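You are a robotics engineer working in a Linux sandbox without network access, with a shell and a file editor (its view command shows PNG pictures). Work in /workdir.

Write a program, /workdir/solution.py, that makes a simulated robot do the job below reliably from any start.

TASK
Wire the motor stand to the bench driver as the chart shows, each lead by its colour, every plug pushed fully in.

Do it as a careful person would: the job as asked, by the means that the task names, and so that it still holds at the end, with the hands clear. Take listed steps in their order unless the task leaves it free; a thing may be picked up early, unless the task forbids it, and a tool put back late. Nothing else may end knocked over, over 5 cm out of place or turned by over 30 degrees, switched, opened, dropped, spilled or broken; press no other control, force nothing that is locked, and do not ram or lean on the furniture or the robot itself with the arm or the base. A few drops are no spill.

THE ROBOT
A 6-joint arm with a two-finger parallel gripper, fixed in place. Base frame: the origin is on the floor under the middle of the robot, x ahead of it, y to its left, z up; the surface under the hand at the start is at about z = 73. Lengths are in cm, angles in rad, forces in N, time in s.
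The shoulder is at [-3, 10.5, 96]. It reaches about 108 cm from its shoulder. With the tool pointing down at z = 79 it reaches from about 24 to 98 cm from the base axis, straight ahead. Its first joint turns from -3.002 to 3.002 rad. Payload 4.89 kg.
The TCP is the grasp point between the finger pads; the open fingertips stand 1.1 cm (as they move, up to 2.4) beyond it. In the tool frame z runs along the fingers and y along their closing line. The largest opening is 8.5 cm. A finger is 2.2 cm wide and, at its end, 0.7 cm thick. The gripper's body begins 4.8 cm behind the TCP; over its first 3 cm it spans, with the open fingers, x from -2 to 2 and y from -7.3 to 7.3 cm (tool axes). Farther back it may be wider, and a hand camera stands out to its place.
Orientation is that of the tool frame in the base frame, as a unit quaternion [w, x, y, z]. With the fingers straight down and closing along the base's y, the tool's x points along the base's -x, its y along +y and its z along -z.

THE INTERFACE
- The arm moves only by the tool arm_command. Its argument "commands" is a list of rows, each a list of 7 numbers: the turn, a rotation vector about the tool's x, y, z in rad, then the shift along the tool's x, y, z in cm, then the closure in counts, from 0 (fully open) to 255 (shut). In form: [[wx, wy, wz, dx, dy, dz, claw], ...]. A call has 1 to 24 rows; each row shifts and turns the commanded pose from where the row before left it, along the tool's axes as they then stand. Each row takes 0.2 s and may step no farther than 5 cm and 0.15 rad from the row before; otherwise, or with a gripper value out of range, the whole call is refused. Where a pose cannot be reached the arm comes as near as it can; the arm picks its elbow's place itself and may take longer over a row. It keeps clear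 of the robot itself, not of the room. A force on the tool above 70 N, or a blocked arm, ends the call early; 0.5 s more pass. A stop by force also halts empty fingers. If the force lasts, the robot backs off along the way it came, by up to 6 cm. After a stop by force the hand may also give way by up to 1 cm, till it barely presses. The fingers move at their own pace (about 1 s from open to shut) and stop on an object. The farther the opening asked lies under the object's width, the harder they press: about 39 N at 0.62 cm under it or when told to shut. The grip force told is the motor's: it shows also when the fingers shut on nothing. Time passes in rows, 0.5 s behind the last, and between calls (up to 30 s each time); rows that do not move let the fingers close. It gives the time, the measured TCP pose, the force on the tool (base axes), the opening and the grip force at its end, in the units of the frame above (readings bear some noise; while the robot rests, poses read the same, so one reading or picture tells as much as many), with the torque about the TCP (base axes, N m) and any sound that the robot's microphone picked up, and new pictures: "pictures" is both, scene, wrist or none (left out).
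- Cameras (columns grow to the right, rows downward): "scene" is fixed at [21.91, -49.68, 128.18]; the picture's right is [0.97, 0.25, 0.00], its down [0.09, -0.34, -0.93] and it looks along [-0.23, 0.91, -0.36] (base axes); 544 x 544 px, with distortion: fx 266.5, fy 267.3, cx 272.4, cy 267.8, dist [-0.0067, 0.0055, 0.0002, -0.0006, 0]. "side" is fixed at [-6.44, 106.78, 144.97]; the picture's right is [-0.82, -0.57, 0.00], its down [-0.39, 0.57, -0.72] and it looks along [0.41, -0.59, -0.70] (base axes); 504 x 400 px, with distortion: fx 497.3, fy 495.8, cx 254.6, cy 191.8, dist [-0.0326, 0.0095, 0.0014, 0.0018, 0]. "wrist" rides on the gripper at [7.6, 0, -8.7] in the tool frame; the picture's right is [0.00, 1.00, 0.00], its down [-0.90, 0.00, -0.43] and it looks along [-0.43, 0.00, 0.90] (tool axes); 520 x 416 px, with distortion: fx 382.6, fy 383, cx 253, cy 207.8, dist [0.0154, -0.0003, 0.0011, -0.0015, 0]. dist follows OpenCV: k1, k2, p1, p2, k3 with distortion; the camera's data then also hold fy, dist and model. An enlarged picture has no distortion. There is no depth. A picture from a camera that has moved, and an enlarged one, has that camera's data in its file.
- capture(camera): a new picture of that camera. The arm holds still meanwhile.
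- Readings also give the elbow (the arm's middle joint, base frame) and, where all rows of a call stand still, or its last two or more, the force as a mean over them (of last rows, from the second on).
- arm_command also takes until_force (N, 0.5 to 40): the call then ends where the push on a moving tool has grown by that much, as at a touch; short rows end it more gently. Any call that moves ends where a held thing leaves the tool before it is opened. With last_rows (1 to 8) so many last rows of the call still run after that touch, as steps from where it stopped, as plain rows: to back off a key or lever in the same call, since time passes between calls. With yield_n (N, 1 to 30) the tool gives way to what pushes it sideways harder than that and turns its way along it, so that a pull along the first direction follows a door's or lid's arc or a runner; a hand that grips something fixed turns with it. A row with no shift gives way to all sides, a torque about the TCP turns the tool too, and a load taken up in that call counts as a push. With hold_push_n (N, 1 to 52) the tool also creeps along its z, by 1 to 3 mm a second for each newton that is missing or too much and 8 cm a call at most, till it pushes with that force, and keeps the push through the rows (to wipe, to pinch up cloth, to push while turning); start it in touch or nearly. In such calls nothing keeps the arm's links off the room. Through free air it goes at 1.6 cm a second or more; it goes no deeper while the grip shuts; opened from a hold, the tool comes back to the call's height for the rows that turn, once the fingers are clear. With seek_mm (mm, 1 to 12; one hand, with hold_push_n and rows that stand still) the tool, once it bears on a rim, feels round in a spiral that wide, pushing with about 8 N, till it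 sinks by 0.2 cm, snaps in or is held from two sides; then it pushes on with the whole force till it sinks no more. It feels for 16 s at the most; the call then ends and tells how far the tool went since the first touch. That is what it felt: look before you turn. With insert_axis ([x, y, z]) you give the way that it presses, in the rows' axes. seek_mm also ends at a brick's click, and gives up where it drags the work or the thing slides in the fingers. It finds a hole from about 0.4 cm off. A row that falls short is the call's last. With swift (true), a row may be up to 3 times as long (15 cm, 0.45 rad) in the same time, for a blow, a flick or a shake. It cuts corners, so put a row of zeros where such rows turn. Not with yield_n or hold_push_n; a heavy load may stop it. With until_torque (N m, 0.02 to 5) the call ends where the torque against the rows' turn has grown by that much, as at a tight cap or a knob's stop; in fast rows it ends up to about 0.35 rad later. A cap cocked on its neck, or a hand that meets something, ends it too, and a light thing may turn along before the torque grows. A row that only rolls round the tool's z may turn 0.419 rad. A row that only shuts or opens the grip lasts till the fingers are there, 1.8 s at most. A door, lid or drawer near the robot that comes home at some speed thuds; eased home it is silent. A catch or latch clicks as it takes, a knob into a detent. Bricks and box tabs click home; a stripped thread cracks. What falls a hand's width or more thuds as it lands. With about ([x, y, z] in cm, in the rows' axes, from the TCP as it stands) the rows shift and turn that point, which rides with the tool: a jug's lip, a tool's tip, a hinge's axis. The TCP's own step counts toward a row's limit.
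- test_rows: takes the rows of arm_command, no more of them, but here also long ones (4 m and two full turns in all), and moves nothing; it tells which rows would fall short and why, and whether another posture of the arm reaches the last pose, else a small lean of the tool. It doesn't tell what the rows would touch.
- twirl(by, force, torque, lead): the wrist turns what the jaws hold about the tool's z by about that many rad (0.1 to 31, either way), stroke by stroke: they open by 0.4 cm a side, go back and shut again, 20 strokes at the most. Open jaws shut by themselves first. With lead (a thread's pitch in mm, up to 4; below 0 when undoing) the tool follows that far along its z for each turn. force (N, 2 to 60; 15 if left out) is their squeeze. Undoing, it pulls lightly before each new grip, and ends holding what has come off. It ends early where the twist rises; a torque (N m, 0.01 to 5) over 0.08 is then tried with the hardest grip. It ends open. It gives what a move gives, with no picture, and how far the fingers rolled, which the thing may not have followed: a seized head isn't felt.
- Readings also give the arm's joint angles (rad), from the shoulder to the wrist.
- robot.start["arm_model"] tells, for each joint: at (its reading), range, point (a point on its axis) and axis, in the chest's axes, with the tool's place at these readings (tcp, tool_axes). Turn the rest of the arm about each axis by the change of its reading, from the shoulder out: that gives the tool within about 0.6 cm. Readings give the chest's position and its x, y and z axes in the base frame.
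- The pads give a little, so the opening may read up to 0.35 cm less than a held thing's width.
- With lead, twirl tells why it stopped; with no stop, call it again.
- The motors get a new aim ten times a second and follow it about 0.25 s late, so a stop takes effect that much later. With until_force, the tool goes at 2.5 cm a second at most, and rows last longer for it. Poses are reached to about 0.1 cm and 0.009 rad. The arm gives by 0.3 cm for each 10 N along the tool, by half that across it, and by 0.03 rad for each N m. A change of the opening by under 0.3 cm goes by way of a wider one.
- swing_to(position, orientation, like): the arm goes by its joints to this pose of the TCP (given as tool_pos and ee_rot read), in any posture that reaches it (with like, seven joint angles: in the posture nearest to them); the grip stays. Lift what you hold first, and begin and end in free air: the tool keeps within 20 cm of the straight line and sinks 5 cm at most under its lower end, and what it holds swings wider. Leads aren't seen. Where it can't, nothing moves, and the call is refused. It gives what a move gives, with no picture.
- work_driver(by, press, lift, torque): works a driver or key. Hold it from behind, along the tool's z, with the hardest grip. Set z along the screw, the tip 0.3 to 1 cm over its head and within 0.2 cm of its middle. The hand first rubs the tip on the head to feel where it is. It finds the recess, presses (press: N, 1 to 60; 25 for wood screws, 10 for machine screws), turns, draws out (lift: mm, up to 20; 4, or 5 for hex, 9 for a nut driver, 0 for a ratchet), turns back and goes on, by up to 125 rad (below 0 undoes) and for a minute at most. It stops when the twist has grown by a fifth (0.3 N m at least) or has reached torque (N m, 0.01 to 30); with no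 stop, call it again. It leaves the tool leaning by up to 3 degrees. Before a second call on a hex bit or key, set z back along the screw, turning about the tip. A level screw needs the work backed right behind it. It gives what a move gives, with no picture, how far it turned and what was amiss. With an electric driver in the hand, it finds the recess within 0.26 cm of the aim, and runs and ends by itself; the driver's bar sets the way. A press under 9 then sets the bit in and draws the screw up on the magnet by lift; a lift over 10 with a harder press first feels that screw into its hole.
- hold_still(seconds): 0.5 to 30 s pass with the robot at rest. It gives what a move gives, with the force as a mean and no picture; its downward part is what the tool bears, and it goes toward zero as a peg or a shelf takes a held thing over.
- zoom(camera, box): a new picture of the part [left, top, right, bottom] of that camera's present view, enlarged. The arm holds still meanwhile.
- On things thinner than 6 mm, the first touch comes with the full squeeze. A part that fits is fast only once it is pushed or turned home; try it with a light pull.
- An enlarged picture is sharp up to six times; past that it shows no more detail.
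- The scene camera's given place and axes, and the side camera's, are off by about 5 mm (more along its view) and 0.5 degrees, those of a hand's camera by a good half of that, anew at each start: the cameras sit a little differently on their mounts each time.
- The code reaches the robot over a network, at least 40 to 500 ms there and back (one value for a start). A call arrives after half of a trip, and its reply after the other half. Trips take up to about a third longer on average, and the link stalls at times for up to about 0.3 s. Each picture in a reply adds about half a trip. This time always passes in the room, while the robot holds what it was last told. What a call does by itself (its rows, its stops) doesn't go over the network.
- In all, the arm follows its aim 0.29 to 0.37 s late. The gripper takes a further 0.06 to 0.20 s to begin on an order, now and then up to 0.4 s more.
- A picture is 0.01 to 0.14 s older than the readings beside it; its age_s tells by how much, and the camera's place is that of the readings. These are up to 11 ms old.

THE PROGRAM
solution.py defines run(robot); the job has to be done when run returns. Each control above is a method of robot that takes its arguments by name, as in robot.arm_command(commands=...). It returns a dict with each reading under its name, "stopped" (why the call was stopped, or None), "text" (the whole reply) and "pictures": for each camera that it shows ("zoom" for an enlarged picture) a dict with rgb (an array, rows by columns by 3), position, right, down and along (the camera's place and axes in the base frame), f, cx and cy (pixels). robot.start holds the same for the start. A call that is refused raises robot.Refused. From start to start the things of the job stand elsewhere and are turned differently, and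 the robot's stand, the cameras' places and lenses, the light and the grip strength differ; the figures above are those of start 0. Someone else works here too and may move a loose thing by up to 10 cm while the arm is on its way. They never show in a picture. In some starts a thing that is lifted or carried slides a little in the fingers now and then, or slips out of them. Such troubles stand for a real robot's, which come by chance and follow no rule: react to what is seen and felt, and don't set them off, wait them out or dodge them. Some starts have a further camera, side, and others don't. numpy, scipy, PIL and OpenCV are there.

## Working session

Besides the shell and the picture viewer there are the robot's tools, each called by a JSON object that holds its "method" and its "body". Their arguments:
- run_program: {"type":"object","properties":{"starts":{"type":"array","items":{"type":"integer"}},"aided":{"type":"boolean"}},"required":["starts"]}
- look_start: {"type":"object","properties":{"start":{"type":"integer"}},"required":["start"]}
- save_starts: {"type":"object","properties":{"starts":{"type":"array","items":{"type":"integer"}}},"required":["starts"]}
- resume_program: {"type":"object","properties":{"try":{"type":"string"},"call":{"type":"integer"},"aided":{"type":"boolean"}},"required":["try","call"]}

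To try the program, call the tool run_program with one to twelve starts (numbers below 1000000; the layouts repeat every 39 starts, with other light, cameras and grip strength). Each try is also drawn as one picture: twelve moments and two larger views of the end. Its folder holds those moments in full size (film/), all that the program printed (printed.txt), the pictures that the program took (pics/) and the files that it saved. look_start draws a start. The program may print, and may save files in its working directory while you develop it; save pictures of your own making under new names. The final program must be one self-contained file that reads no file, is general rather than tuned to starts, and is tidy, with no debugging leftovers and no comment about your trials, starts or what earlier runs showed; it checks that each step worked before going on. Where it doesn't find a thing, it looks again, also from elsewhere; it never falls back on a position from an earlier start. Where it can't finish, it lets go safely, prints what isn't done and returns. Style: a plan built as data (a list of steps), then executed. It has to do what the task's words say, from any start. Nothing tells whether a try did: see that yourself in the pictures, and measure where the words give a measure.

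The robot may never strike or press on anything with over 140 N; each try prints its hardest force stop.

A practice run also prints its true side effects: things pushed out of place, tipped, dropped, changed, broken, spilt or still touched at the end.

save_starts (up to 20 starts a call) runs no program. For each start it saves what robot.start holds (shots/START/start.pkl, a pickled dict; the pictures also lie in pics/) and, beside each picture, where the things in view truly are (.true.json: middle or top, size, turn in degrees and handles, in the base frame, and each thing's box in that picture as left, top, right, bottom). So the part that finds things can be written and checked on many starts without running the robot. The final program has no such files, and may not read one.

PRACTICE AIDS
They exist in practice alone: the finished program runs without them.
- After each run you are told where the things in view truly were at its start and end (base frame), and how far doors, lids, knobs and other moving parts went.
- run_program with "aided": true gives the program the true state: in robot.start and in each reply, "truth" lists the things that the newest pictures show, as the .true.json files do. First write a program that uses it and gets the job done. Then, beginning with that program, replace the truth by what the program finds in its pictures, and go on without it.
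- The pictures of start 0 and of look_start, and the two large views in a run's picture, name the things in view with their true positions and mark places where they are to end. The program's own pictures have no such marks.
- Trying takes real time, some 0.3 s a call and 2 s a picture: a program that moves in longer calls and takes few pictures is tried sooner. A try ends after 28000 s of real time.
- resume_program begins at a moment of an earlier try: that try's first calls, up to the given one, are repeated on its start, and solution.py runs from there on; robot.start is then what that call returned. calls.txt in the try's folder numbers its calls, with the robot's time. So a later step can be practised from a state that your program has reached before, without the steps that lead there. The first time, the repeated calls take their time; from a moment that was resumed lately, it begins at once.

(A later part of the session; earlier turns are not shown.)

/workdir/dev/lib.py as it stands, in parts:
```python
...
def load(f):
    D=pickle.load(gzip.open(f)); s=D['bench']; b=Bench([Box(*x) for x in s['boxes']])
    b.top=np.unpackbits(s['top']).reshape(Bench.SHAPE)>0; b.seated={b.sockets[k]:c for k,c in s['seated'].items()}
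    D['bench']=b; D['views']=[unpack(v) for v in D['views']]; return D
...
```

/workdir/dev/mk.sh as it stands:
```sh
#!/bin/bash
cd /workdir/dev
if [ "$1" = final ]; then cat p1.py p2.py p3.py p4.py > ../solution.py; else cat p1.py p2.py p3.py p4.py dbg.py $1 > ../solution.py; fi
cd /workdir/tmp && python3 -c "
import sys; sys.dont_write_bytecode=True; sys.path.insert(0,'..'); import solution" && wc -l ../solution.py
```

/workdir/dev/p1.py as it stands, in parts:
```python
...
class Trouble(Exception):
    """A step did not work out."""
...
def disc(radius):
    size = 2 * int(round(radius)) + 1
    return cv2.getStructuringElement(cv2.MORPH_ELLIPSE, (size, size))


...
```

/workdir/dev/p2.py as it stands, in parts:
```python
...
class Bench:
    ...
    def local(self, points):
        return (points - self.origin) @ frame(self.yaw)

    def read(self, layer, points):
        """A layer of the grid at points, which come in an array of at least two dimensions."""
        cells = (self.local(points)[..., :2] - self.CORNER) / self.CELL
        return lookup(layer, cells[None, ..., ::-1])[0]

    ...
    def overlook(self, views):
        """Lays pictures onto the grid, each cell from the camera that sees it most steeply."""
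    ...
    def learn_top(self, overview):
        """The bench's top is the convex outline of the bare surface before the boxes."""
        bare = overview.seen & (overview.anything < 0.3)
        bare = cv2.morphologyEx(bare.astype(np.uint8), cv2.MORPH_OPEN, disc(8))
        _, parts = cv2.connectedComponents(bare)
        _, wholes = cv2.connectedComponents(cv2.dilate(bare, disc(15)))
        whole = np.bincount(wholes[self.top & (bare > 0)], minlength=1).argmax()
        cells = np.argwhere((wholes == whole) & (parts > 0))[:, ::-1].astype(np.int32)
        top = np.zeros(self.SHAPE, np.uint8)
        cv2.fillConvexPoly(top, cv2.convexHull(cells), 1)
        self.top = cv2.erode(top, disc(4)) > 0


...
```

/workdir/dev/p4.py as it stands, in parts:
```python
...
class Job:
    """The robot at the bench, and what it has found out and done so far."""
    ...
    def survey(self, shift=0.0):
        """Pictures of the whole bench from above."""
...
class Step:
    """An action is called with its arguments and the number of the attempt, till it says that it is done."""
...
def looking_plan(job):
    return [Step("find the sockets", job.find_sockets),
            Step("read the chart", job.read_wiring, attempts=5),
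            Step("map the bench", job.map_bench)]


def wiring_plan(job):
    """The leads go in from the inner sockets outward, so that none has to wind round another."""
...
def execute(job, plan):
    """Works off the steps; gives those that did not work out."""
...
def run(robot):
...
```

```bash
cd /workdir/dev; cat p3.py; cat dbg.py
```

```text
# ---------------------------------------------------------------- the hand

def hand_points(opening):
    """Points on the surface of the hand, in the tool frame."""
    levels, half_x, half_y = np.transpose(HAND_OUTLINE[::-1])
    along = np.linspace(-1, 1, 9)
    ring = np.array([(side, t) for side in (-1, 1) for t in along] + [(t, side) for side in (-1, 1) for t in along[2:-2:2]])
    points = [grid(*np.linspace(low, high, 3).T).reshape(-1, 3) for low, high in HAND_FITTINGS]
    for z in np.linspace(levels[0], levels[-1], 36):
        width = np.interp(z, levels, half_y)
        if z > -8:
            width = min(width + max(opening - ASTRIDE, -0.9 * (z > -2)) / 2, 7.4)
        points.append(np.column_stack([ring * [np.interp(z, levels, half_x), width], np.full(len(ring), z)]))
    return np.vstack(points)


class Hand:
    """The gripper with its camera, moved by poses in the base frame."""

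    def __init__(self, robot):
        self.robot = robot
        self.opening = WIDE_OPEN
        self.note(robot.start)
        self.waist = np.add(robot.start["chest position"], robot.start["arm_model"]["point"][0])
        self.picture = robot.start["pictures"]["wrist"]
        told = np.transpose([self.picture[axis] for axis in ("right", "down", "along")])
        self.camera_axes = self.axes.T @ told
        self.mount = np.append((self.picture["position"] - self.position) @ told, np.zeros(3))

    def note(self, reply):
        self.position = np.array(reply["tool_pos"])
        self.axes = Rotation.from_quat(np.roll(reply["ee_rot"], -1)).as_matrix()
        self.width = reply["width"]
        self.force = np.array(reply.get("mean force", reply["wrist_force"]))
        self.joints = reply["joint angles"]
        return reply

    @property
    def pose(self):
        ahead = -self.axes[:, 0]
        winding = self.joints[0] - self.joints[-1]
        yaw = winding + wrap(np.arctan2(ahead[1], ahead[0]) - winding)
        return Pose(self.position, yaw, np.arcsin(ahead[2]), np.arctan2(self.axes[2, 1], -self.axes[2, 2]))

    # ---- what the arm can do

    def wrist(self, pose):
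        return pose.position - WRIST_LENGTH * pose.axes[:, 2]

    def stretch(self, pose):
        x, y, z = self.wrist(pose) - self.waist
        return np.hypot(np.sqrt(max(x * x + y * y - WRIST_ASIDE ** 2, 0)) - WRIST_AHEAD, z)

    def unwound(self, pose):
        """The same pose, with the yaw at which the wrist comes to it."""
        x, y, _ = self.wrist(pose) - self.waist
        swing = np.arctan2(y, x) - np.arcsin(min(WRIST_ASIDE / np.hypot(x, y), 1))
        return replace(pose, yaw=swing + wrap(pose.yaw - swing)), abs(wrap(pose.yaw - swing))

    def reaches(self, pose):
        return (self.stretch(pose) < ARM_REACH and np.linalg.norm(self.wrist(pose)[:2]) > BODY_RADIUS
                and self.unwound(pose)[1] < WRIST_TURN)

    def drawn_in(self, pose):
        """The pose, drawn level toward the robot as far as the arm's reach needs."""
        inward = (self.waist - self.wrist(pose)) * [1, 1, 0]
        poses = (pose.shifted(share * inward) for share in np.arange(0, 0.5, 0.003))
        return next((near for near in poses if self.stretch(near) < ARM_REACH), pose)

    # ---- moving

    def command(self, rows, **options):
        claw = float(np.clip((WIDE_OPEN - self.opening) / 0.0346, 0, 255)) if self.opening > SHUT else 255.0
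        commands = [[float(value) for value in row] + [claw] for row in rows]
        return self.note(self.robot.arm_command(commands=commands, **options))

    def travel(self, *goals, step=4.0, **options):
        """Moves along straight lines through poses; tells whether it came through without a stop."""
        start, position, axes = self.pose, self.position, self.axes
        rows = []
        for goal in goals:
            turn = np.abs(np.subtract(astuple(goal)[1:], astuple(start)[1:])).sum()
            count = int(max(np.linalg.norm(goal.position - start.position) / step, turn / 0.14)) + 1
            for k in range(1, count + 1):
                pose = start.towards(goal, k / count)
                rows.append(np.append(Rotation.from_matrix(axes.T @ pose.axes).as_rotvec(), (pose.position - position) @ axes))
                position, axes = pose.position, pose.axes
            start = goal
        rows += [np.zeros(6)] * 2
        return not any(self.command(rows[k:k + 24], **options)["stopped"] for k in range(0, len(rows), 24))

    def settle(self, goal, tolerance):
        """Takes out the last error of a move."""
        for _ in range(2):
            if np.linalg.norm(goal.position - self.position) > tolerance:
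                self.travel(goal, step=0.5)
        if np.linalg.norm(goal.position - self.position) > 0.4:
            raise Trouble("the hand does not come to its place")

    def grip(self, opening):
        self.opening = opening
        self.command([np.zeros(6)])

    # ---- looking

    def view(self, picture):
        tip = np.interp(self.width, [2.5, 6.0, 8.5], [FINGERTIP, 2.0, 1.15]) + 0.1
        side = np.array([(-0.1, tip), (0.9, tip), (1.5, tip - 0.8), (3.3, -4.0), (-0.1, -4.0)]) + [self.width / 2, 0]
        finger = np.array([(x, y, z) for x in (-1.25, 1.25) for y, z in side])
        fingers = [self.position + finger * [1, sign, 1] @ self.axes.T for sign in (-1, 1)]
        return View(picture, self.position, self.mount, fingers)

    def look(self, at=None):
        """A new picture, enlarged to hold the given points."""
        if at is None:
            return self.view(self.robot.capture(camera="wrist")["pictures"]["wrist"])
        right, down, along = (self.axes @ self.camera_axes).T
        whole = self.view({**self.picture, "right": right, "down": down, "along": along})
        size = np.array(whole.rgb.shape[1::-1])
        pixels = np.clip(whole.project(at), 0, size)
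        half = size / 2 * np.clip(np.max(np.ptp(pixels, axis=0) / size), 0.2, 1)
        middle = np.clip((pixels.min(axis=0) + pixels.max(axis=0)) / 2, half, size - half)
        box = np.clip(np.round([middle - half, middle + half]), 0, size).ravel().astype(int).tolist()
        return self.view(self.robot.zoom(camera="wrist", box=box)["pictures"]["zoom"])


# ================= debugging (not part of the final program)
import pickle as _pk, time as _tm, sys
np.set_printoptions(precision=2, suppress=True, linewidth=170)
_S = dict(n=0, truth=[], clock=0, t0=_tm.time(), job=None)
_logf = open('log.txt', 'w')
def _log(*a):
    print(f"[{_S['clock']:.0f}|{_tm.time()-_S['t0']:.0f}]", *a, file=_logf); _logf.flush()
def _save(name, I):
    _S['n'] += 1; cv2.imwrite(f"d{_S['n']:03d}_{name}.jpg", I); return _S['n']
def _wrap(cls, name):
    def deco(f):
        old = getattr(cls, name) if cls else globals()[name]
        g = lambda *a, **k: f(old, *a, **k)
        setattr(cls, name, g) if cls else globals().__setitem__(name, g)
    return deco
@_wrap(Hand, 'note')
def _(old, s, r):
    _S['clock'] = r['clock']; old(s, r)
    ex = [l for l in r['text'].split('\n') if l.startswith('heard')]
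    if r['stopped'] or ex: _log('   stop', s.position, 'F', s.force, 'w', s.width, (r['stopped'] or '')[:110], ex)
    return r
class _Rob:
    def __init__(s, r): s.r = r; s.start = r.start; s.Refused = r.Refused
    def __getattr__(s, n):
        def f(**k):
            o = getattr(s.r, n)(**k)
            if n in ('zoom', 'capture') and 'truth' in o: _S['truth'] = o['truth']
            return o
        return f
def _err(p):
    T = [t for t in _S['truth'] if t['name'] == p.colour + ' plug']
    if not T: return ''
    t = min(T, key=lambda t: np.linalg.norm(t['centre'] - p.behind(0.7)))
    return 'truth-est', (t['centre'] - p.behind(0.7)) @ frame(p.yaw), 'tilt', t.get('tilt')
def _drawfit(v, plug, pin=(0, 0)):
    I = v.rgb[..., ::-1].astype(np.uint8).copy()
    pts = plug_contour(v, plug, pin)[0]
    for p in v.project(plug.front + pts @ frame(plug.yaw, plug.pitch).T): cv2.circle(I, tuple(p.round().astype(int).tolist()), 1, (0, 0, 255), -1)
    return I
@_wrap(None, 'fit_plug')
def _(old, views, guess, doubt, hidden=(0, 0)):
    with_pin = hidden; p = old(views, guess, doubt, hidden)
    n = _save('fit', np.hstack([_drawfit(v, p, with_pin) for v in views]))
    if hidden[0] < 0: _dump(f'held{n:03d}', views=[_pack(v) for v in views], guess=astuple(guess))
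    _log(f'  fit#{n}', p.colour, 'moved', (p.front - guess.front) @ frame(guess.yaw), 'z %.2f yaw %.2f pitch %.2f score %.2f' % (p.front[2] - _S['job'].bench.z, p.yaw, p.pitch, p.score), *_err(p))
    return p
def _draw(ov, plugs=()):
    pal = np.array([[255, 255, 255], [0, 200, 0], [0, 220, 255], [255, 80, 0]], np.float32)
    I = np.where(ov.seen[..., None], np.where(ov.bench.top[..., None], 60, 30), 0) + ov.anything[..., None] * np.array([0, 0, 90])
    L = ov.layers[..., :4] * ov.bench.top[..., None]; I = I * (1 - L.max(2, keepdims=True)) + L @ pal
    I = np.clip(I, 0, 255).astype(np.uint8).copy()
    c = lambda p: tuple(((ov.bench.local(p)[:2] - Bench.CORNER) / 0.1)[::-1].round().astype(int).tolist())
    for p, txt, col in plugs:
        cv2.arrowedLine(I, c(p.behind(3)), c(p.behind(-1.6)), (255, 0, 255), 1, tipLength=0.3)
        cv2.putText(I, txt, tuple(np.add(c(p.front), (-30, -14)).tolist()), 0, 0.5, col, 1)
    return I[60:440, 70:920]
@_wrap(Job, 'survey')
def _(old, s, *a):
    _S['views'] = old(s, *a); return _S['views']
def _map(s, ov, marks, name='map'):
    I = _draw(ov, marks)
    V = np.hstack([v.rgb[..., ::-1].astype(np.uint8) for v in sorted(_S['views'], key=lambda v: v.position[1])])
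    V = cv2.resize(V, (I.shape[1], V.shape[0] * I.shape[1] // V.shape[1]), interpolation=cv2.INTER_AREA)
    return _save(name, np.vstack([V, I]))
@_wrap(Job, 'loose_plugs')
def _(old, s, colour, attempt):
    P = old(s, colour, attempt); ov = _S['ov'] = s.overview
    info = [(p, *ov.crowding(p)) for p in P]
    txt = [f'{p.score:.2f}' + 'B' * int(a) + 'X' * int(b) + 'G' * (s.plug_grasp(p, a) is None) for p, a, b in info]
    n = 0
    if sys._getframe(2).f_code.co_name == 'wire':
        n = _map(s, ov, [(p, t, (255, 255, 0)) for p, t in zip(P, txt)])
        _dump(f'map{n:03d}', views=[_pack(v) for v in _S['views']])
    _log(f'map#{n}', colour, [(s.bench.local(p.front)[:2].round().tolist(), t) for p, t in zip(P, txt)])
    return P
@_wrap(Job, 'drag')
def _(old, s, hold, start, anchor):
    t = _tm.time(); w = old(s, hold, start, anchor); L = s.bench.local
    if w:
        n = _map(s, _S['ov'], [(Plug('', hold.place, hold.toward), 'hold', (255, 255, 0)), (Plug('', start, 0.), 'from', (0, 0, 255)), (Plug('', w[0].position, w[0].yaw), 'peak', (0, 255, 0)), (Plug('', w[1].position, w[1].yaw), 'rest', (0, 255, 255))], 'tug')
        _dump(f'tug{n:03d}', views=[_pack(v) for v in _S['views']])
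        _log(f'TUG#{n}', hold.colour, 'plug', L(start)[:2], 'hold', L(hold.place)[:2], 's %.1f' % hold.length, 'peak', L(w[0].position), 'rest', L(w[1].position)[:2], '%.1fs' % (_tm.time() - t))
    else: _log('  no drag for s %.1f' % hold.length, '%.1fs' % (_tm.time() - t))
    return w
@_wrap(None, 'calibrate')
def _(old, *a):
    r = old(*a); _log('cal', r[0][:3], r[0][3:] * 100, [b.middle for b in r[1]], round(r[2], 3)); return r
@_wrap(Job, 'lower')
def _(old, s, pose):
    r = old(s, pose); _log('  lowered', s.hand.position - pose.position, 'z %.2f lean %.2f roll %.2f yaw %.2f' % (s.hand.position[2], pose.lean, pose.roll, pose.yaw)); return r
@_wrap(Job, 'seize')
def _(old, s, *a):
    old(s, *a); _log('  width', s.hand.width)
@_wrap(Job, 'push_home')
def _(old, s, *a):
    p = s.hand.position; old(s, *a); _log('  pressed', s.hand.position - p, 'F', s.hand.force)
@_wrap(Job, 'gap')
def _(old, s, k):
    g = old(s, k); _log('  gap', str(k), g and round(g, 2)); return g
@_wrap(Trouble, '__init__')
def _(old, s, *a):
    old(s, *a); _log('TROUBLE', *a)
@_wrap(Job, '__init__')
def _(old, s, r):
    _S['job'] = s; old(s, _Rob(r))
def _pack(v):
    d = dict(v.__dict__); d['rgb'] = v.rgb.astype(np.uint8); d['truth'] = _S['truth']; return d
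def _state(b):
    return dict(boxes=[(x.name, x.middle, x.yaw) for x in b.boxes], top=np.packbits(b.top), seated={(s.box, s.name): c for s, c in b.seated.items()})
def _dump(name, **k):
    import gzip; _pk.dump(dict(k, bench=_state(_S['job'].bench)), gzip.open(name + '.pkz', 'wb', 1))
```

```bash
cd /workdir/dev; cat p4.py
```

```text
# ---------------------------------------------------------------- the job

# Where the camera looks for the boxes from: x, y and yaw.
LOOKOUTS = ((18, 56, 0.0), (18, 40, 0.0), (22, 70, 0.0), (10, 52, 0.0), (24, 50, 0.5), (24, 60, -0.5), (34, 20, 0.0))
LOOKOUT_HEIGHT = 33.0
# The views of the sockets that calibrate the camera: distance, yaw, slant and lead.
CALIBRATION_VIEWS = ((27, 0.0, 1.2, 0.05), (27, 0.6, 0.9, 0.1), (27, -0.5, 0.9, 0.1), (25, 0.0, 0.6, -0.15))
# The parts of the bench that one picture takes in: the camera's place to the left, and from where to where.
SURVEY_STATIONS = ((6.0, -8.0, 33.0), (-22.0, -46.0, -5.0))
SURVEY_HEIGHT = 50.0
# The ways to hold the tool at a grasp, the best first: lean and roll.
TILTS = ((0, 0), (0.12, 0), (0.24, 0), (0, 0.14), (0, -0.14), (0.2, 0.14), (0.2, -0.14), (0.38, 0))
GRIP_BEHIND = 1.95
HOVER = 10.0
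CARRY = 5.0
TOUCH = 3.0
SNAG = 6.0
PUSH = 22.0
SEATED_GAP = 0.15


def around(plug, margin):
    """The corners of the space round a plug."""
    space = corners((-PLUG_TAIL - margin, -0.6 - margin, 0), (PIN_LENGTH[plug.colour] + margin, 0.6 + margin, 0))
    return plug.front + space @ frame(plug.yaw, plug.pitch).T


@dataclass(frozen=True)
class Hold:
    """A place to take a lead by: toward points along the lead to the plug that is to be moved."""
    colour: str
    place: np.ndarray
    toward: float
    length: float
    on_plug: bool
    pose: Pose


class Job:
    """The robot at the bench, and what it has found out and done so far."""

    def __init__(self, robot):
        self.hand = Hand(robot)
        self.bench = None
        self.wiring = {}
        self.overview = None
        self.failures = []
        self.taken_at = None

    # ---- getting about

    def room(self, pose, opening=None):
        """The gap between the hand at a pose and the nearest solid."""
        points = hand_points(self.hand.opening if opening is None else opening)
        return self.bench.clearance(pose.position + points @ pose.axes.T).min()

    def route(self, goal):
        """The lowest way to a pose that keeps the hand off the solids."""
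        start, goal = self.hand.pose, self.hand.unwound(goal)[0]
        needed = min(1.5, 0.8 * self.room(start), 0.8 * self.room(goal))
        heights = start.position[2], goal.position[2]
        for level in np.arange(min(heights), max(heights) + 32, 3.0):
            first, second = (pose.shifted(max(level - pose.position[2], 0) * UP) for pose in (start, goal))
            if all(self.room(first.towards(second, share)) >= needed for share in np.linspace(0, 1, 25)):
                return first, self.hand.drawn_in(second), goal
        raise Trouble("there is no free way for the hand")

    def go(self, goal):
        if not self.hand.travel(*self.route(goal)) and np.linalg.norm(goal.position - self.hand.position) > 3:
            raise Trouble("the hand was stopped on its way")

    def look_from(self, pose, at=None):
        self.go(self.hand.drawn_in(pose))
        return self.hand.look(at)

    # ---- finding out what is to be done

    def find_sockets(self, attempt):
        hand, found = self.hand, {}
        hand.travel(hand.pose.shifted(max(ROUGH_BENCH_Z + 39 - hand.position[2], 0) * UP))
        for x, y, yaw in LOOKOUTS[attempt:] + LOOKOUTS[:attempt]:
            pose = Pose.placing(CAMERA_PLACE, np.array([x, y, ROUGH_BENCH_Z + LOOKOUT_HEIGHT]), yaw, 0.38)
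            hand.travel(pose.shifted(max(hand.position[2] - pose.position[2], 0) * UP), pose)
            views = [hand.look()]
            found.update(find_boxes(views[0], yaw))
            if len(found) == len(SOCKET_NAMES):
                break
        else:
            raise Trouble("the boxes were not found")
        self.bench = bench = Bench(list(found.values()))
        for distance, yaw, slant, lead in CALIBRATION_VIEWS:
            views.append(self.look_from(Pose.viewing(bench.at(0, 0, SOCKET_HEIGHT), distance, bench.yaw + yaw, slant, lead)))
        mount, boxes, _ = calibrate(views, bench.boxes, hand.mount)
        mount, boxes, misfit = calibrate(views, boxes, mount)
        if misfit > 0.5:
            raise Trouble("the views of the sockets do not agree")
        hand.mount, self.bench = mount, Bench(boxes)
        return True

    def read_wiring(self, attempt):
        bench = self.bench
        aside, back, up = ((0, 0, 0), (-3, 4, 2), (-6, -3, -2), (2, 0, 5), (-3, 8, -4))[attempt % 5]
        eye = bench.at(-21 - back, aside - 2, LOOKOUT_HEIGHT + up)
        chart = read_chart(self.look_from(Pose.placing(CAMERA_PLACE, eye, bench.yaw, 0.87)))
        if chart is None:
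            raise Trouble("the chart cannot be read")
        self.wiring = {bench.sockets[label]: colour for colour in COLOURS for label in chart[colour]}
        return True

    def survey(self, shift=0.0):
        """Pictures of the whole bench from above."""
        bench, hand, views = self.bench, self.hand, []
        here = bench.local(hand.position)[1]
        hand.travel(hand.drawn_in(hand.pose.shifted(max(bench.z + 17 - hand.position[2], 0) * UP)))
        hand.opening = WIDE_OPEN
        for left, start, end in sorted(SURVEY_STATIONS, key=lambda station: abs(station[0] - here)):
            pose = Pose.viewing(bench.at(-12, left + shift), SURVEY_HEIGHT, bench.yaw, 0.06, 0.15)
            region = corners((-28, start + min(shift, 0), 0), (6, end + max(shift, 0), 0))
            views.append(self.look_from(pose, bench.at(*region.T)))
        hand.opening = ASTRIDE
        return views

    def map_bench(self, attempt):
        views = self.survey()
        self.bench.learn_top(self.bench.overlook(views))
        self.overview = self.bench.overlook(views)
        return True

    def loose_plugs(self, colour, attempt):
        """The plugs of a lead that lie on the bench; where some are missing, it looks again from elsewhere."""
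        wanted = len(self.open_sockets(colour))
        if self.overview is None:
            self.overview = self.bench.overlook(self.survey())
        if len(self.overview.plugs(colour)) < wanted:
            self.overview = self.bench.overlook(self.survey((-9, 5, -16)[attempt % 3]))
        return self.overview.plugs(colour)[:wanted]

    def open_sockets(self, colour):
        sockets = [s for s, wanted in self.wiring.items() if wanted == colour and s not in self.bench.seated]
        return sorted(sockets, key=lambda socket: self.bench.local(socket.place)[1])

    # ---- taking hold

    def grasp_at(self, point, yaw, lift=0.0, may_roll=True):
        """The best pose with the fingertips astride a point and lift above the bench, or None."""
        for lean, roll in TILTS:
            rise = 1.1 * np.sin(abs(lean)) + 1.75 * np.sin(abs(roll))
            reach = FINGERTIP - (point[2] - self.bench.z - lift - rise) / (np.cos(lean) * np.cos(roll))
            pose = self.hand.unwound(Pose.placing([0, 0, reach], point, yaw, lean, roll))[0]
            if (may_roll or not roll) and self.hand.reaches(pose) and self.room(pose, ASTRIDE) > 0.35:
                return pose
        return None

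    def plug_grasp(self, plug, beside):
        """The fingertips go down to the plug's underside, or stay above a cable that lies beside it."""
        point = plug.behind(GRIP_BEHIND)
        point[2] = max(point[2], self.bench.z + PLUG_RADIUS)
        lift = max(point[2] - self.bench.z - 0.95, 2 * CABLE_RADIUS * beside)
        return self.grasp_at(point, plug.yaw, lift, may_roll=not beside)

    def hover(self, grasp, aside=0.0):
        pose = grasp.shifted(HOVER * UP + aside * heading(grasp.yaw + np.pi / 2))
        while self.room(pose) < 1:
            pose = pose.shifted(UP)
        return pose

    def examine(self, plug):
        """Looks at a plug from two sides close by; gives its pose, and whether a cable lies beside it."""
        grasp = self.plug_grasp(plug, False)
        side = min((self.hover(grasp, aside) for aside in (-5, 5)),
                   key=lambda pose: pose.position[2] + 0.05 * abs(self.hand.stretch(pose) - 55))
        views = [self.look_from(pose, around(plug, 3.0)) for pose in (side, self.hover(grasp))]
        overview = self.bench.overlook(views[1:])
        near = [p for p in overview.plugs(plug.colour) if np.linalg.norm(p.behind(1.5) - plug.behind(1.5)) < 2.5]
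        if not near:
            raise Trouble(f"the {plug.colour} plug is not where it was")
        plug = fit_plug(views, replace(near[0], front=near[0].behind(0.2) + 0.1 * UP), (0.3, 0.15, 0.3, 0.06, 0.1))
        beside, blocked = overview.crowding(near[0])
        if blocked or plug.score < 0.3:
            raise Trouble(f"the {plug.colour} plug is not free")
        return plug, beside

    def lower(self, pose):
        """Brings the fingertips down to a pose, or to a touch above it; gives how far above."""
        hand = self.hand
        above = pose.shifted(1.6 * UP)
        hand.travel(above.shifted(2 * UP), above, step=2.0)
        hand.settle(above, 0.2)
        hand.travel(pose.shifted(-0.05 * UP), step=0.16, until_force=TOUCH)
        return hand.position[2] - pose.position[2]

    def seize(self, pose, widths):
        """Grips what lies under a pose, and checks that it is as thick as it should be."""
        hand = self.hand
        if self.lower(pose) > 0.7:
            raise Trouble("the fingers land on something")
        hand.grip(SHUT)
        if not widths[0] < hand.width < widths[1]:
            raise Trouble(f"the fingers shut to {hand.width:.2f} cm")
        self.taken_at = pose

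    def carry(self, *goals):
        """Moves the held lead through poses, and stops if it catches."""
        if not self.hand.travel(*goals, step=2.0, until_force=SNAG) or self.hand.width < 0.1:
            raise Trouble("the lead caught or slipped")

    def lift(self, by):
        self.carry(self.hand.drawn_in(self.hand.pose.shifted(by * UP)))

    def let_go(self):
        """Opens the fingers, and lifts them clear."""
        hand = self.hand
        if hand.opening == SHUT:
            hand.grip(ASTRIDE)
        self.taken_at = None
        hand.travel(hand.drawn_in(hand.pose.shifted(max(self.bench.z + 11 - hand.position[2], 0) * UP)), step=1.5)

    def put_down(self, pose):
        self.carry(*self.route(pose.shifted(3 * UP)))
        self.hand.travel(self.hand.unwound(pose)[0].shifted(0.15 * UP), step=0.3, until_force=TOUCH)
        self.let_go()

    def failures_near(self, place):
        return sum(np.linalg.norm((place - failed)[:2]) < 2.5 for failed in self.failures)

    # ---- drawing a plug into the open

    def holds(self, colour, plug, other):
        """The place of a lead's plug, and where the lead can be gripped, the nearest to that plug first."""
        overview = self.overview
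        points, yaws = overview.course(colour)
        if plug is None:
            from_other = lengths_from(points[0] if other is None else other, points)
            end = np.argmax(np.where(np.isfinite(from_other), from_other, -1))
            lengths = lengths_from(points[end], points)
            outward = points[end] - points[lengths < 4].mean(axis=0)
            unseen = 0 if other is None else np.clip(LEAD_LENGTH - from_other[end], 0, 16)
            place, lengths = points[end] + unseen * heading(bearing(outward)), lengths + unseen
        else:
            place, lengths = plug.front, lengths_from(plug.front, points)

        def candidates():
            tried, others = [], overview.others(colour)
            for k in np.argsort(lengths)[:np.isfinite(lengths).sum()]:
                from_end = lengths[k] if other is None else min(lengths[k], np.linalg.norm((points[k] - other)[:2]))
                on_plug = from_end < BODY_LENGTH - 0.5
                if from_end < 0.5 or (not on_plug and from_end < PLUG_TAIL + 1.6) or self.failures_near(points[k]):
                    continue
                if any(np.linalg.norm(points[k] - point) < 0.7 for point in tried):
                    continue
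                tried.append(points[k])
                beside = overview.share(overview.things, points[k], yaws[k], (-1.4, 1.4), (0.9 if on_plug else 0.6, 2.0))
                if beside > 0.01 or overview.share(others, points[k], yaws[k], (-1.4, 1.4), (0.05, 0.2)) > 0.08:
                    continue
                near = np.linalg.norm(points - points[k], axis=1) < 1.5
                slope = np.sum(((points[near] - points[k]) @ heading(yaws[k])) * (lengths[near] - lengths[k]))
                toward = yaws[k] + np.pi * (slope > 0)
                poses = [self.grasp_at(points[k], toward + turn, may_roll=on_plug) for turn in (0, np.pi)]
                poses = [pose for pose in poses if pose is not None]
                if poses:
                    pose = min(poses, key=lambda pose: 4 * (abs(pose.lean) + abs(pose.roll)) + 0.2 * self.hand.unwound(pose)[1])
                    yield Hold(colour, points[k], toward, lengths[k], on_plug, pose)

        return place, candidates()

    def drag(self, hold, start, anchor):
        """The poses at which a hold draws its plug from start to a free place and is put down, or None."""
        bench, hand = self.bench, self.hand
        places = bench.places[::10, ::10][bench.top[::10, ::10]]
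        merit = (np.minimum(bench.clearance(places), 9)
                 + 1.5 * np.minimum(bench.read(bench.distance_to(~bench.top), places), 5)
                 + 1.5 * np.minimum(bench.read(bench.distance_to(self.overview.others(hold.colour) > 0), places), 3.5))
        span, tether = hold.length - 1.5, LEAD_LENGTH - PLUG_TAIL - hold.length - 1

        def turned(toward):
            return hold.pose.yaw + np.clip(wrap(toward - hold.toward), -0.8, 0.8)

        def allowed(pose):
            return (pose is not None and hand.reaches(pose) and abs(hand.unwound(pose)[0].yaw - hold.pose.yaw) < 1
                    and (anchor is None or np.linalg.norm(pose.position - FINGERTIP * UP - anchor) < tether))

        moves = places - start
        distances = np.linalg.norm(moves[:, :2], axis=1)
        straight = np.cos(bearing(moves) - bearing(hold.place - start))
        goals = np.argsort(0.25 * distances - 1.5 * straight + 100 * (distances < 4) - merit)[:150]
        for goal in goals:
            back = bearing(-moves[goal])
            if self.grasp_at(places[goal], back if span > 6 else turned(back) - hold.pose.yaw + hold.toward, may_roll=False) is None:
                continue
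            peaks = (Pose(places[goal] - min(span, 2 + out * span) * heading(back) + (5 + up * span) * UP, turned(back), hold.pose.lean)
                     for up, out in ((0.55, 0.6), (0.3, 0.8), (0.0, 0.9)))
            peak = next((pose for pose in peaks if allowed(pose) and self.room(pose) > 1), None)
            if peak is None:
                continue
            offsets = places[goal] - places
            strain = np.abs(np.linalg.norm(offsets, axis=1) - 0.92 * span)
            swing = np.abs(wrap(bearing(offsets) - (hold.toward if span > 6 else back)))
            for rest in np.argsort(strain + swing - 0.4 * merit)[:40]:
                pose = self.grasp_at(places[rest], turned(bearing(offsets[rest])) if span > 6 else peak.yaw, may_roll=False)
                if allowed(pose):
                    return peak, pose
        return None

    def free_plug(self, colour, plug, plugs):
        """Takes a lead where it can be gripped, and draws its plug (None if it is out of sight) into the open."""
        seated = [socket for socket, there in self.bench.seated.items() if there == colour]
        ends = [socket.place for socket in seated] + [other.front for other in plugs if other is not plug]
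        anchor = seated[0].place - PLUG_TAIL * heading(seated[0].yaw) if seated else None
        start, holds = self.holds(colour, plug, ends[0] if ends else None)
        ways = ((hold, self.drag(hold, start, anchor)) for hold in holds)
        hold, way = next(((hold, way) for hold, way in ways if way), (None, None))
        self.overview = None
        if hold is None:
            self.failures.clear()
            raise Trouble(f"the {colour} lead cannot be gripped anywhere")
        self.failures.append(hold.place)
        view = self.look_from(self.hover(hold.pose), hold.place + corners((-4, -4, 0), (4, 4, 0)))
        points, _ = self.bench.overlook([view]).course(colour)
        offset = min(points - hold.place, key=np.linalg.norm)
        if np.linalg.norm(offset) > 1.5:
            raise Trouble(f"the {colour} lead is not where it was")
        across = heading(hold.toward + np.pi / 2)
        self.seize(hold.pose.shifted(offset @ across * across), (0.9, 1.4) if hold.on_plug else (0.12, 0.7))
        peak, rest = way
        self.lift(2.5)
        self.carry(*self.route(self.hand.pose.towards(peak, 0.4).shifted(0.5 * (peak.position - self.hand.position) * UP)))
        self.carry(*self.route(peak))
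        self.put_down(rest)
        self.failures.pop()

    def clear_boxes(self, attempt):
        """Draws away the plugs that lie too near the boxes for the hand."""
        for colour in COLOURS:
            plugs = self.loose_plugs(colour, attempt)
            for plug in plugs:
                if self.bench.clearance(plug.behind(GRIP_BEHIND)) < 8 and self.plug_grasp(plug, False) is None:
                    return self.free_plug(colour, plug, plugs)
        return True

    # ---- plugging in

    def held(self, guess):
        """The plug between the fingers, as the hand camera sees it."""
        hand = self.hand
        plug = fit_plug([hand.look(around(guess, 1.0))], guess, (0.2, 0.06, 0.15, 0.02, 0.05), hidden=(-2.8, -0.1))
        if plug.score < 0.3 or not 1.0 < hand.width < 1.4:
            raise Trouble(f"the {plug.colour} plug is not in the fingers")
        return plug

    def seat_pose(self, front, pitch, socket):
        """The pose at which a held plug is home; front is its place in the tool frame."""
        for lean in (-pitch, 0.05 - pitch, 0.1 - pitch):
            for roll in (0, 0.06, 0.12, 0.18):
                pose = Pose.placing(front, socket.place, socket.yaw, lean, roll)
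                if self.hand.reaches(pose) and self.room(pose, SHUT) > 0.1:
                    return pose
        raise Trouble("the plug sits badly in the fingers")

    def push_home(self, socket):
        hand, inward = self.hand, heading(socket.yaw)
        hand.travel(hand.pose.shifted(3.4 * inward), step=0.16, until_force=float(np.clip(PUSH + hand.force @ inward, 8, PUSH)))

    def insert(self, plug, socket):
        """Carries the plug that was just gripped to its socket, and pushes it home."""
        hand, inward, pin = self.hand, heading(socket.yaw), PIN_LENGTH[plug.colour]
        front = (plug.front - hand.position) @ hand.axes * [1, 0, 1]
        pitch = -hand.pose.lean
        self.lift(CARRY)
        gate = hand.drawn_in(self.seat_pose(front, pitch, socket).shifted(3.0 * UP - (pin + 2.0) * inward))
        self.carry(*self.route(gate.shifted(-4 * inward)), gate)
        for attempt in range(3):
            pose = hand.pose
            plug = self.held(Plug(plug.colour, hand.position + hand.axes @ front, pose.yaw, pitch + pose.lean))
            front, pitch = (plug.front - hand.position) @ hand.axes, plug.pitch - pose.lean
            home = self.seat_pose(front, pitch, socket)
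            ready = home.shifted(-(pin + 0.35) * inward)
            if hand.travel(ready.shifted(-0.6 * inward), ready, step=1.0, until_force=SNAG):
                hand.settle(ready, 0.1)
                axis = (inward @ hand.axes).tolist()
                hand.command([np.zeros(6)] * 3, hold_push_n=18, seek_mm=3 + 2 * attempt, insert_axis=axis)
                if (home.position - hand.position) @ inward < pin - 0.6:
                    self.push_home(socket)
                    self.bench.seated[socket] = plug.colour
                    return self.let_go()
            hand.travel(hand.pose.shifted(-2.0 * inward), step=0.5)
            self.carry(gate)
        raise Trouble(f"the {plug.colour} plug does not go into {socket}")

    def gap(self, socket):
        """How far a plug stands out from its socket, or None if it is not there."""
        guess = Plug(self.wiring[socket], socket.place - 0.2 * heading(socket.yaw), socket.yaw)
        view = self.look_from(Pose.viewing(guess.behind(1), 22, socket.yaw, 0.1, 0.25), around(guess, 2.5))
        plug = fit_plug([view], guess, (0.4, 0.05, 0.02, 0.02, 0.02), hidden=(0.01, 2))
        body = plug.front + grid(np.linspace(-2.5, -0.5, 11), spread(0.3, 0.1), [0.3])[:, :, 0] @ frame(plug.yaw).T
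        share = view.sample(self.bench.colours(view)[0][..., COLOURS.index(plug.colour)], body).mean()
        return (socket.place - plug.front) @ heading(socket.yaw) if share > 0.4 and plug.score > 0.25 else None

    def make_fast(self, socket):
        """Checks that a plug is fully in, and pushes it home if it is not."""
        for _ in range(3):
            gap = self.gap(socket)
            if gap is not None and gap < SEATED_GAP:
                return
            colour = self.bench.seated.pop(socket)
            if gap is None:
                raise Trouble(f"{socket} is empty")
            pose = self.seat_pose([-GRIP_BEHIND, 0, 1.8], 0.0, socket).shifted(-gap * heading(socket.yaw))
            self.bench.seated[socket] = colour
            self.go(self.hand.drawn_in(pose.shifted(CARRY * UP)))
            self.lower(pose)
            self.hand.grip(SHUT)
            self.push_home(socket)
            self.let_go()
        raise Trouble(f"the plug in {socket} is not fully in")

    def wire(self, colour, attempt):
        """Plugs in one end of a lead, or else draws an end into the open; tells whether both are in."""
        bench, sockets = self.bench, self.open_sockets(colour)
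        if not sockets:
            return True
        plugs, free = self.loose_plugs(colour, attempt), []
        for plug in plugs:
            beside, blocked = self.overview.crowding(plug)
            grasp, failures = self.plug_grasp(plug, beside), self.failures_near(plug.front)
            if grasp is not None and not blocked and failures < 2:
                free.append((0.1 * abs(bench.local(plug.front)[1]) + 4 * beside + 3 * failures - 5 * plug.score, plug))
        if not free:
            return self.free_plug(colour, plugs[0] if plugs else None, plugs)
        plug = min(free, key=lambda option: option[0])[1]
        middle = np.average(bench.places, axis=(0, 1), weights=self.overview.layer(colour) + 1e-9)
        socket = sockets[-1 if bench.local(plug.front)[1] > bench.local(middle)[1] else 0]
        self.overview = None
        self.failures.append(plug.front)
        plug, beside = self.examine(plug)
        grasp = self.plug_grasp(plug, beside)
        if grasp is None:
            raise Trouble(f"the {colour} plug is out of reach")
        self.seize(grasp, (1.05, 1.36))
        self.insert(plug, socket)
        self.failures.clear()
        self.make_fast(socket)
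        return not self.open_sockets(colour)

    def inspect(self, attempt):
        """Looks at every plug once more."""
        for socket in sorted(self.bench.seated, key=lambda socket: socket.place[1]):
            self.make_fast(socket)
        return True

    def withdraw(self, attempt):
        self.go(self.hand.drawn_in(Pose(self.bench.at(-18, -10, 30), self.bench.yaw)))
        return True

    def recover(self):
        """Puts down what the hand holds, and lifts the hand clear."""
        hand, self.overview = self.hand, None
        if self.bench is None:
            return
        if self.taken_at is not None and hand.width > 0.1:
            try:
                self.put_down(self.taken_at)
            except Trouble:
                down = (self.bench.z + FINGERTIP + 0.2 - hand.position[2]) * UP
                hand.travel(hand.pose.shifted(down), step=0.4, until_force=TOUCH)
        self.let_go()


# ---------------------------------------------------------------- the plan

@dataclass(frozen=True)
class Step:
    """An action is called with its arguments and the number of the attempt, till it says that it is done."""
    title: str
    action: Callable
    arguments: tuple = ()
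    attempts: int = 3


def looking_plan(job):
    return [Step("find the sockets", job.find_sockets),
            Step("read the chart", job.read_wiring, attempts=5),
            Step("map the bench", job.map_bench)]


def wiring_plan(job):
    """The leads go in from the inner sockets outward, so that none has to wind round another."""
    ends = {colour: [socket for socket, wanted in job.wiring.items() if wanted == colour] for colour in COLOURS}
    order = sorted(COLOURS, key=lambda colour: np.linalg.norm(ends[colour][0].place - ends[colour][1].place).round())
    return [Step("draw the plugs away from the boxes", job.clear_boxes, attempts=5),
            *(Step(f"wire {ends[colour][0]} to {ends[colour][1]} with the {colour} lead", job.wire, (colour,), 10)
              for colour in order),
            Step("check that every plug is fully in", job.inspect, attempts=8)]


def execute(job, plan):
    """Works off the steps; gives those that did not work out."""
    undone = []
    for step in plan:
        for attempt in range(step.attempts):
            try:
                if step.action(*step.arguments, attempt):
                    break
            except Trouble as trouble:
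                print(f"{step.title}: {trouble}")
                job.recover()
        else:
            undone.append(step)
    return undone


def run(robot):
    job = Job(robot)
    for step in looking_plan(job):
        if execute(job, [step]):
            print(f"Not done: could not {step.title}; nothing is wired.")
            return
    for _ in range(2):
        undone = execute(job, wiring_plan(job))
        if len(job.bench.seated) == len(job.wiring):
            break
    execute(job, [Step("take the hand clear", job.withdraw)])
    missing = [f"{colour} plug in {socket}" for socket, colour in job.wiring.items() if socket not in job.bench.seated]
    print("Not done: " + ", ".join(missing) if missing else "All plugs are in.")
```

```bash
cd /workdir/dev; cat >> lib.py <<'EOF'
draw=_draw; drawfit=_drawfit
EOF
cat t11.py t10.py; ls ../runs | head -30; cat ../tmp/mont.py
```

```text
from lib import *
class R:
    start=pickle.load(open('../shots/0/start.pkl','rb'))
ims=[];lab=[]
for f in sorted(glob.glob('../runs/013_*/survey.pkz')):
    D=load(f); j=Job(R); j.hand.opening=ASTRIDE; b=j.bench=D['bench']; t=time.time(); b.learn_top(b.overlook(D['views'])); ov=j.overview=b.overlook(D['views']); marks=[]; L=b.local
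    for c in COLOURS:
        P=ov.plugs(c)[:2]
        for p in P+[None]*(len(P)<2):
            if p:
                be,bl=ov.crowding(p); g=j.plug_grasp(p,be); marks.append((p,f'{p.score:.2f}'+'B'*int(be)+'X'*int(bl)+'G'*(g is None),(255,255,0)))
            if p is None or bl or g is None:
                t1=time.time(); o=[q.front for q in P if q is not p]; start,H=j.holds(c,p,o[0] if o else None)
                for h in H:
                    w=j.drag(h,start,None)
                    if w: 
                        print(f[12:19],c,'plug',L(start)[:2],'hold',L(h.place)[:2],'s %.1f'%h.length,'peak',L(w[0].position),'rest',L(w[1].position)[:2],'%.1fs'%(time.time()-t1))
                        marks+=[(Plug('',h.place,h.toward),'hold',(0,0,255)),(Plug('',w[1].position,w[1].yaw),'rest',(0,255,0))]; break
                else: print(f[12:19],c,'no way')
    ims.append(_draw(ov,marks)[20:]); lab.append(f[12:19]+' %.1f'%(time.time()-t))
mont(ims,3,'../tmp/m1.png',0.78,lab)
from lib import *
print(read_chart(jview(sorted(glob.glob('../runs/013_start24/pics/*.png'))[-1])))
ims=[]
b=load('../runs/013_start0/survey.pkz')['bench']
for n in('027','025','218','347','356','358'):
    v=jview(f'../runs/012_start0/pics/{n}_zoom.png'); ims+=[bgr(v),paint(b.colours(v)[0])]
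for k,w,i in((2,'survey',0),(2,'survey',1),(16,'survey',0),(16,'close',0),(2,'close',1),(30,'survey',0),(30,'close',1),(36,'survey',1),(20,'survey',1)):
    D=load(f'../runs/013_start{k}/{w}.pkz'); v=D['views'][i]; ims+=[bgr(v),paint(D['bench'].colours(v)[0])]
mont(ims,6,'../tmp/m1.png',0.62)
004_start0
005_start0
006_start0
007_start0
008_start15
008_start22
008_start3
008_start30
008_start33
008_start36
008_start5
008_start6
009_start0
010_start0
011_start36
012_start0
013_start0
013_start1
013_start12
013_start16
013_start2
013_start20
013_start24
013_start29
013_start30
013_start36
013_start7
013_start9
import sys,cv2,numpy as np
def mont(files,cols,out,scale=1.0,labels=None):
    ims=[cv2.imread(f) if isinstance(f,str) else f for f in files]
    h=max(i.shape[0] for i in ims);w=max(i.shape[1] for i in ims)
    rows=(len(ims)+cols-1)//cols
    M=np.zeros((rows*h,cols*w,3),np.uint8)
    for k,i in enumerate(ims):
        y,x=(k//cols)*h,(k%cols)*w
        M[y:y+i.shape[0],x:x+i.shape[1]]=i
        if labels: cv2.putText(M,str(labels[k]),(x+4,y+18),0,0.6,(0,0,255),2)
    if scale!=1: M=cv2.resize(M,None,fx=scale,fy=scale,interpolation=cv2.INTER_AREA if scale<1 else cv2.INTER_CUBIC)
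    cv2.imwrite(out,M)
if __name__=='__main__':
    mont(sys.argv[4:],int(sys.argv[2]),sys.argv[1],float(sys.argv[3]),[f.split('/')[-1][:-4] for f in sys.argv[4:]])
```

```bash
cd /workdir/dev; sed -i 's/_draw(ov/draw(ov/' t11.py; time python3 t11.py
```

```text
start1/ green plug [ -3.32 -18.26] hold [-1.55 20.29] s 39.0 peak [-10.18 -49.92  26.2 ] rest [-12.   8.] 1.0s
start12 green plug [ -2.08 -17.87] hold [-4.7 20.8] s 39.1 peak [-28.24  -2.64  26.29] rest [-13.  19.] 1.0s
start16 green plug [-3.56 14.32] hold [  0.06 -19.97] s 35.5 peak [-26.55  -3.93  24.3 ] rest [ -8. -22.] 1.3s
start2/ grey plug [-3.01 11.07] hold [ -6.96 -16.11] s 27.8 peak [-23.7   -2.99  20.06] rest [-12. -17.] 0.1s
start2/ green plug [-4.83 18.02] hold [-4.8  16.58] s 1.4 peak [-8.97  9.06  5.57] rest [-9.  9.] 0.1s
start20 green plug [-5.12 12.37] hold [ -6.19 -11.53] s 24.6 peak [-26.91  -3.26  18.33] rest [-10. -15.] 0.4s
start29 grey plug [-3.12 14.49] hold [ -0.46 -20.64] s 38.2 peak [-28.09  -4.58  25.79] rest [-15. -23.] 0.7s
start30 green plug [-18.72 -20.34] hold [-11.85 -13.31] s 9.9 peak [ -7.05 -21.97  10.2 ] rest [ -9. -15.] 0.1s
start30 yellow plug [-32.33   0.92] hold [-23.23  -4.62] s 10.7 peak [-6.55 -1.78 10.64] rest [-13.  -9.] 0.1s
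start36 grey plug [  2.86 -27.69] hold [-7.78 -5.04] s 26.6 peak [-18.86 -24.6   19.38] rest [-15.  -8.] 0.2s
start36 green plug [  1.5  -21.66] hold [-6.04 10.61] s 36.6 peak [-29.28  -5.06  24.89] rest [-12.97  15.77] 0.2s
start36 yellow plug [-2.38  7.11] hold [ -5.46 -17.36] s 25.9 peak [-27.28  -3.53  19.  ] rest [-15. -19.] 0.4s
start7/ grey no way
start9/ green plug [ -4.76 -18.31] hold [-1.38 21.07] s 39.9 peak [-25.51   2.88  26.71] rest [-13.  20.] 0.8s
real	2m33.381s
user	2m11.194s
sys	0m8.758s
```

View /workdir/tmp/m1.png

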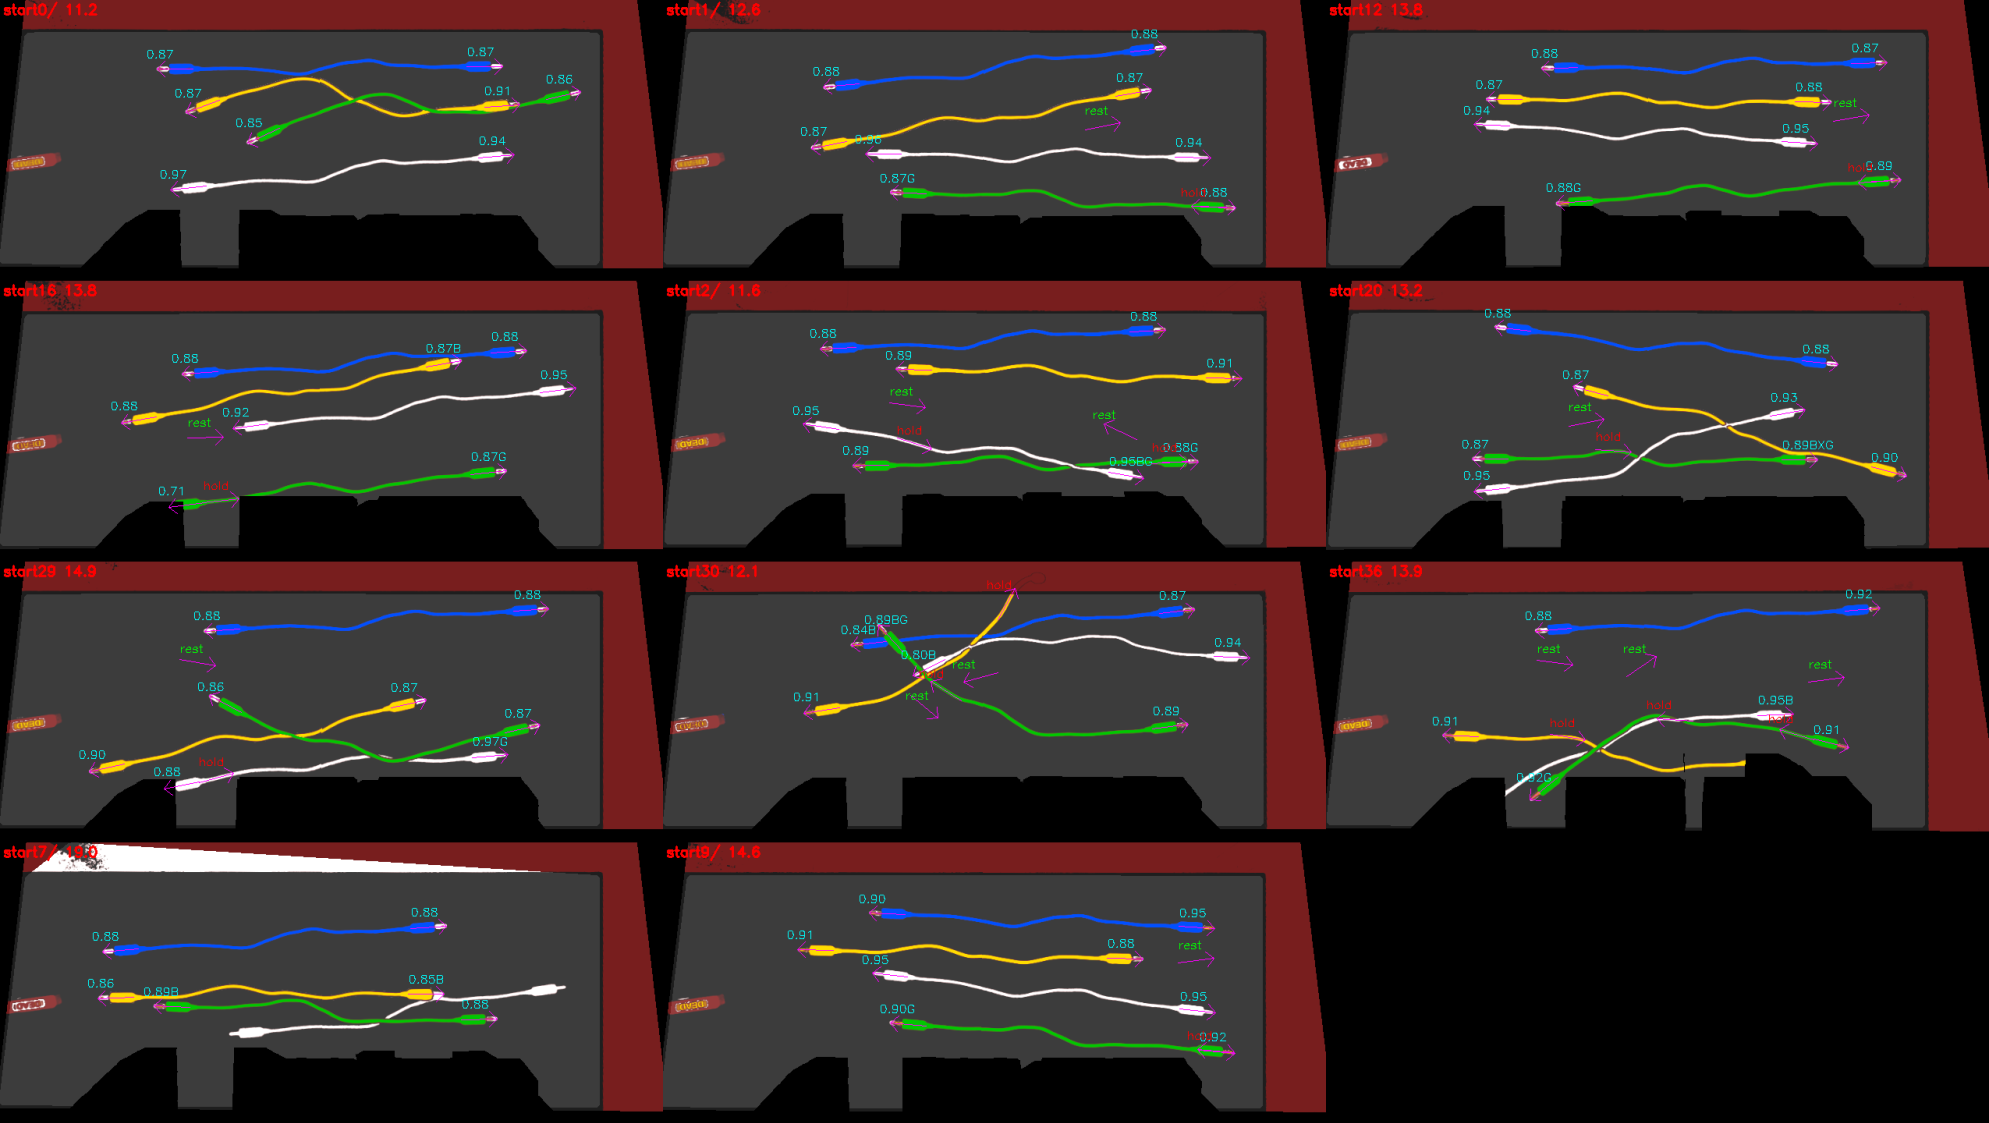

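```bash
cd /workdir/dev; python3 - <<'EOF'
s=open('p2.py').read()
s=s.replace("cv2.connectedComponents(cv2.dilate(bare, disc(15)))","cv2.connectedComponents(cv2.dilate(bare, disc(5)))")
s=s.replace("        _, parts = cv2.connectedComponents(bare)\n","").replace("(wholes == whole) & (parts > 0)","(wholes == whole) & (bare > 0)")
open('p2.py','w').write(s)
s=open('p3.py').read()
s=s.replace('''    def command(self, rows, **options):''','''    def call(self, control, **arguments):
        try:
            return getattr(self.robot, control)(**arguments)
        except self.robot.Refused as refusal:
            raise Trouble(f"the robot refuses: {refusal}") from refusal

    def command(self, rows, **options):''')
s=s.replace("self.robot.arm_command(commands=commands, **options)",'self.call("arm_command", commands=commands, **options)')
s=s.replace('self.robot.capture(camera="wrist")','self.call("capture", camera="wrist")')
s=s.replace('self.robot.zoom(camera="wrist", box=box)','self.call("zoom", camera="wrist", box=box)')
open('p3.py','w').write(s)
s=open('p4.py').read()
a=s.index("def run(robot):")
s=s[:a]+'''def run(robot):
    job = Job(robot)
    for step in looking_plan(job):
        if execute(job, [step]):
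            print(f"Not done: could not {step.title}; nothing is wired.")
            return
    for _ in range(ROUNDS):
        undone = execute(job, wiring_plan(job))
        missing = [socket for socket in job.wiring if socket not in job.bench.seated]
        if not missing:
            break
    undone += execute(job, [Step("take the hand clear", job.withdraw)])
    for step in undone:
        print(f"Not done: {step.title}")
    for socket in missing:
        print(f"Not done: the {job.wiring[socket]} plug is not in {socket}")
    if not undone and not missing:
        print("All plugs are in.")
'''
s=s.replace("SEATED_GAP = 0.15\n","SEATED_GAP = 0.15\nROUNDS = 2\n")
open('p4.py','w').write(s)
EOF
cat > t12.py <<'EOF'
from lib import *
D=load('../runs/013_start7/survey.pkz'); b=D['bench']; b.learn_top(b.overlook(D['views'])); print(b.local(b.places[b.top]).min(0), b.local(b.places[b.top]).max(0))
EOF
python3 t12.py; ./mk.sh
```

```text
[-23.9 -49.1   0.6] [ 5.9 27.8  0.6]
1456 ../solution.py
```

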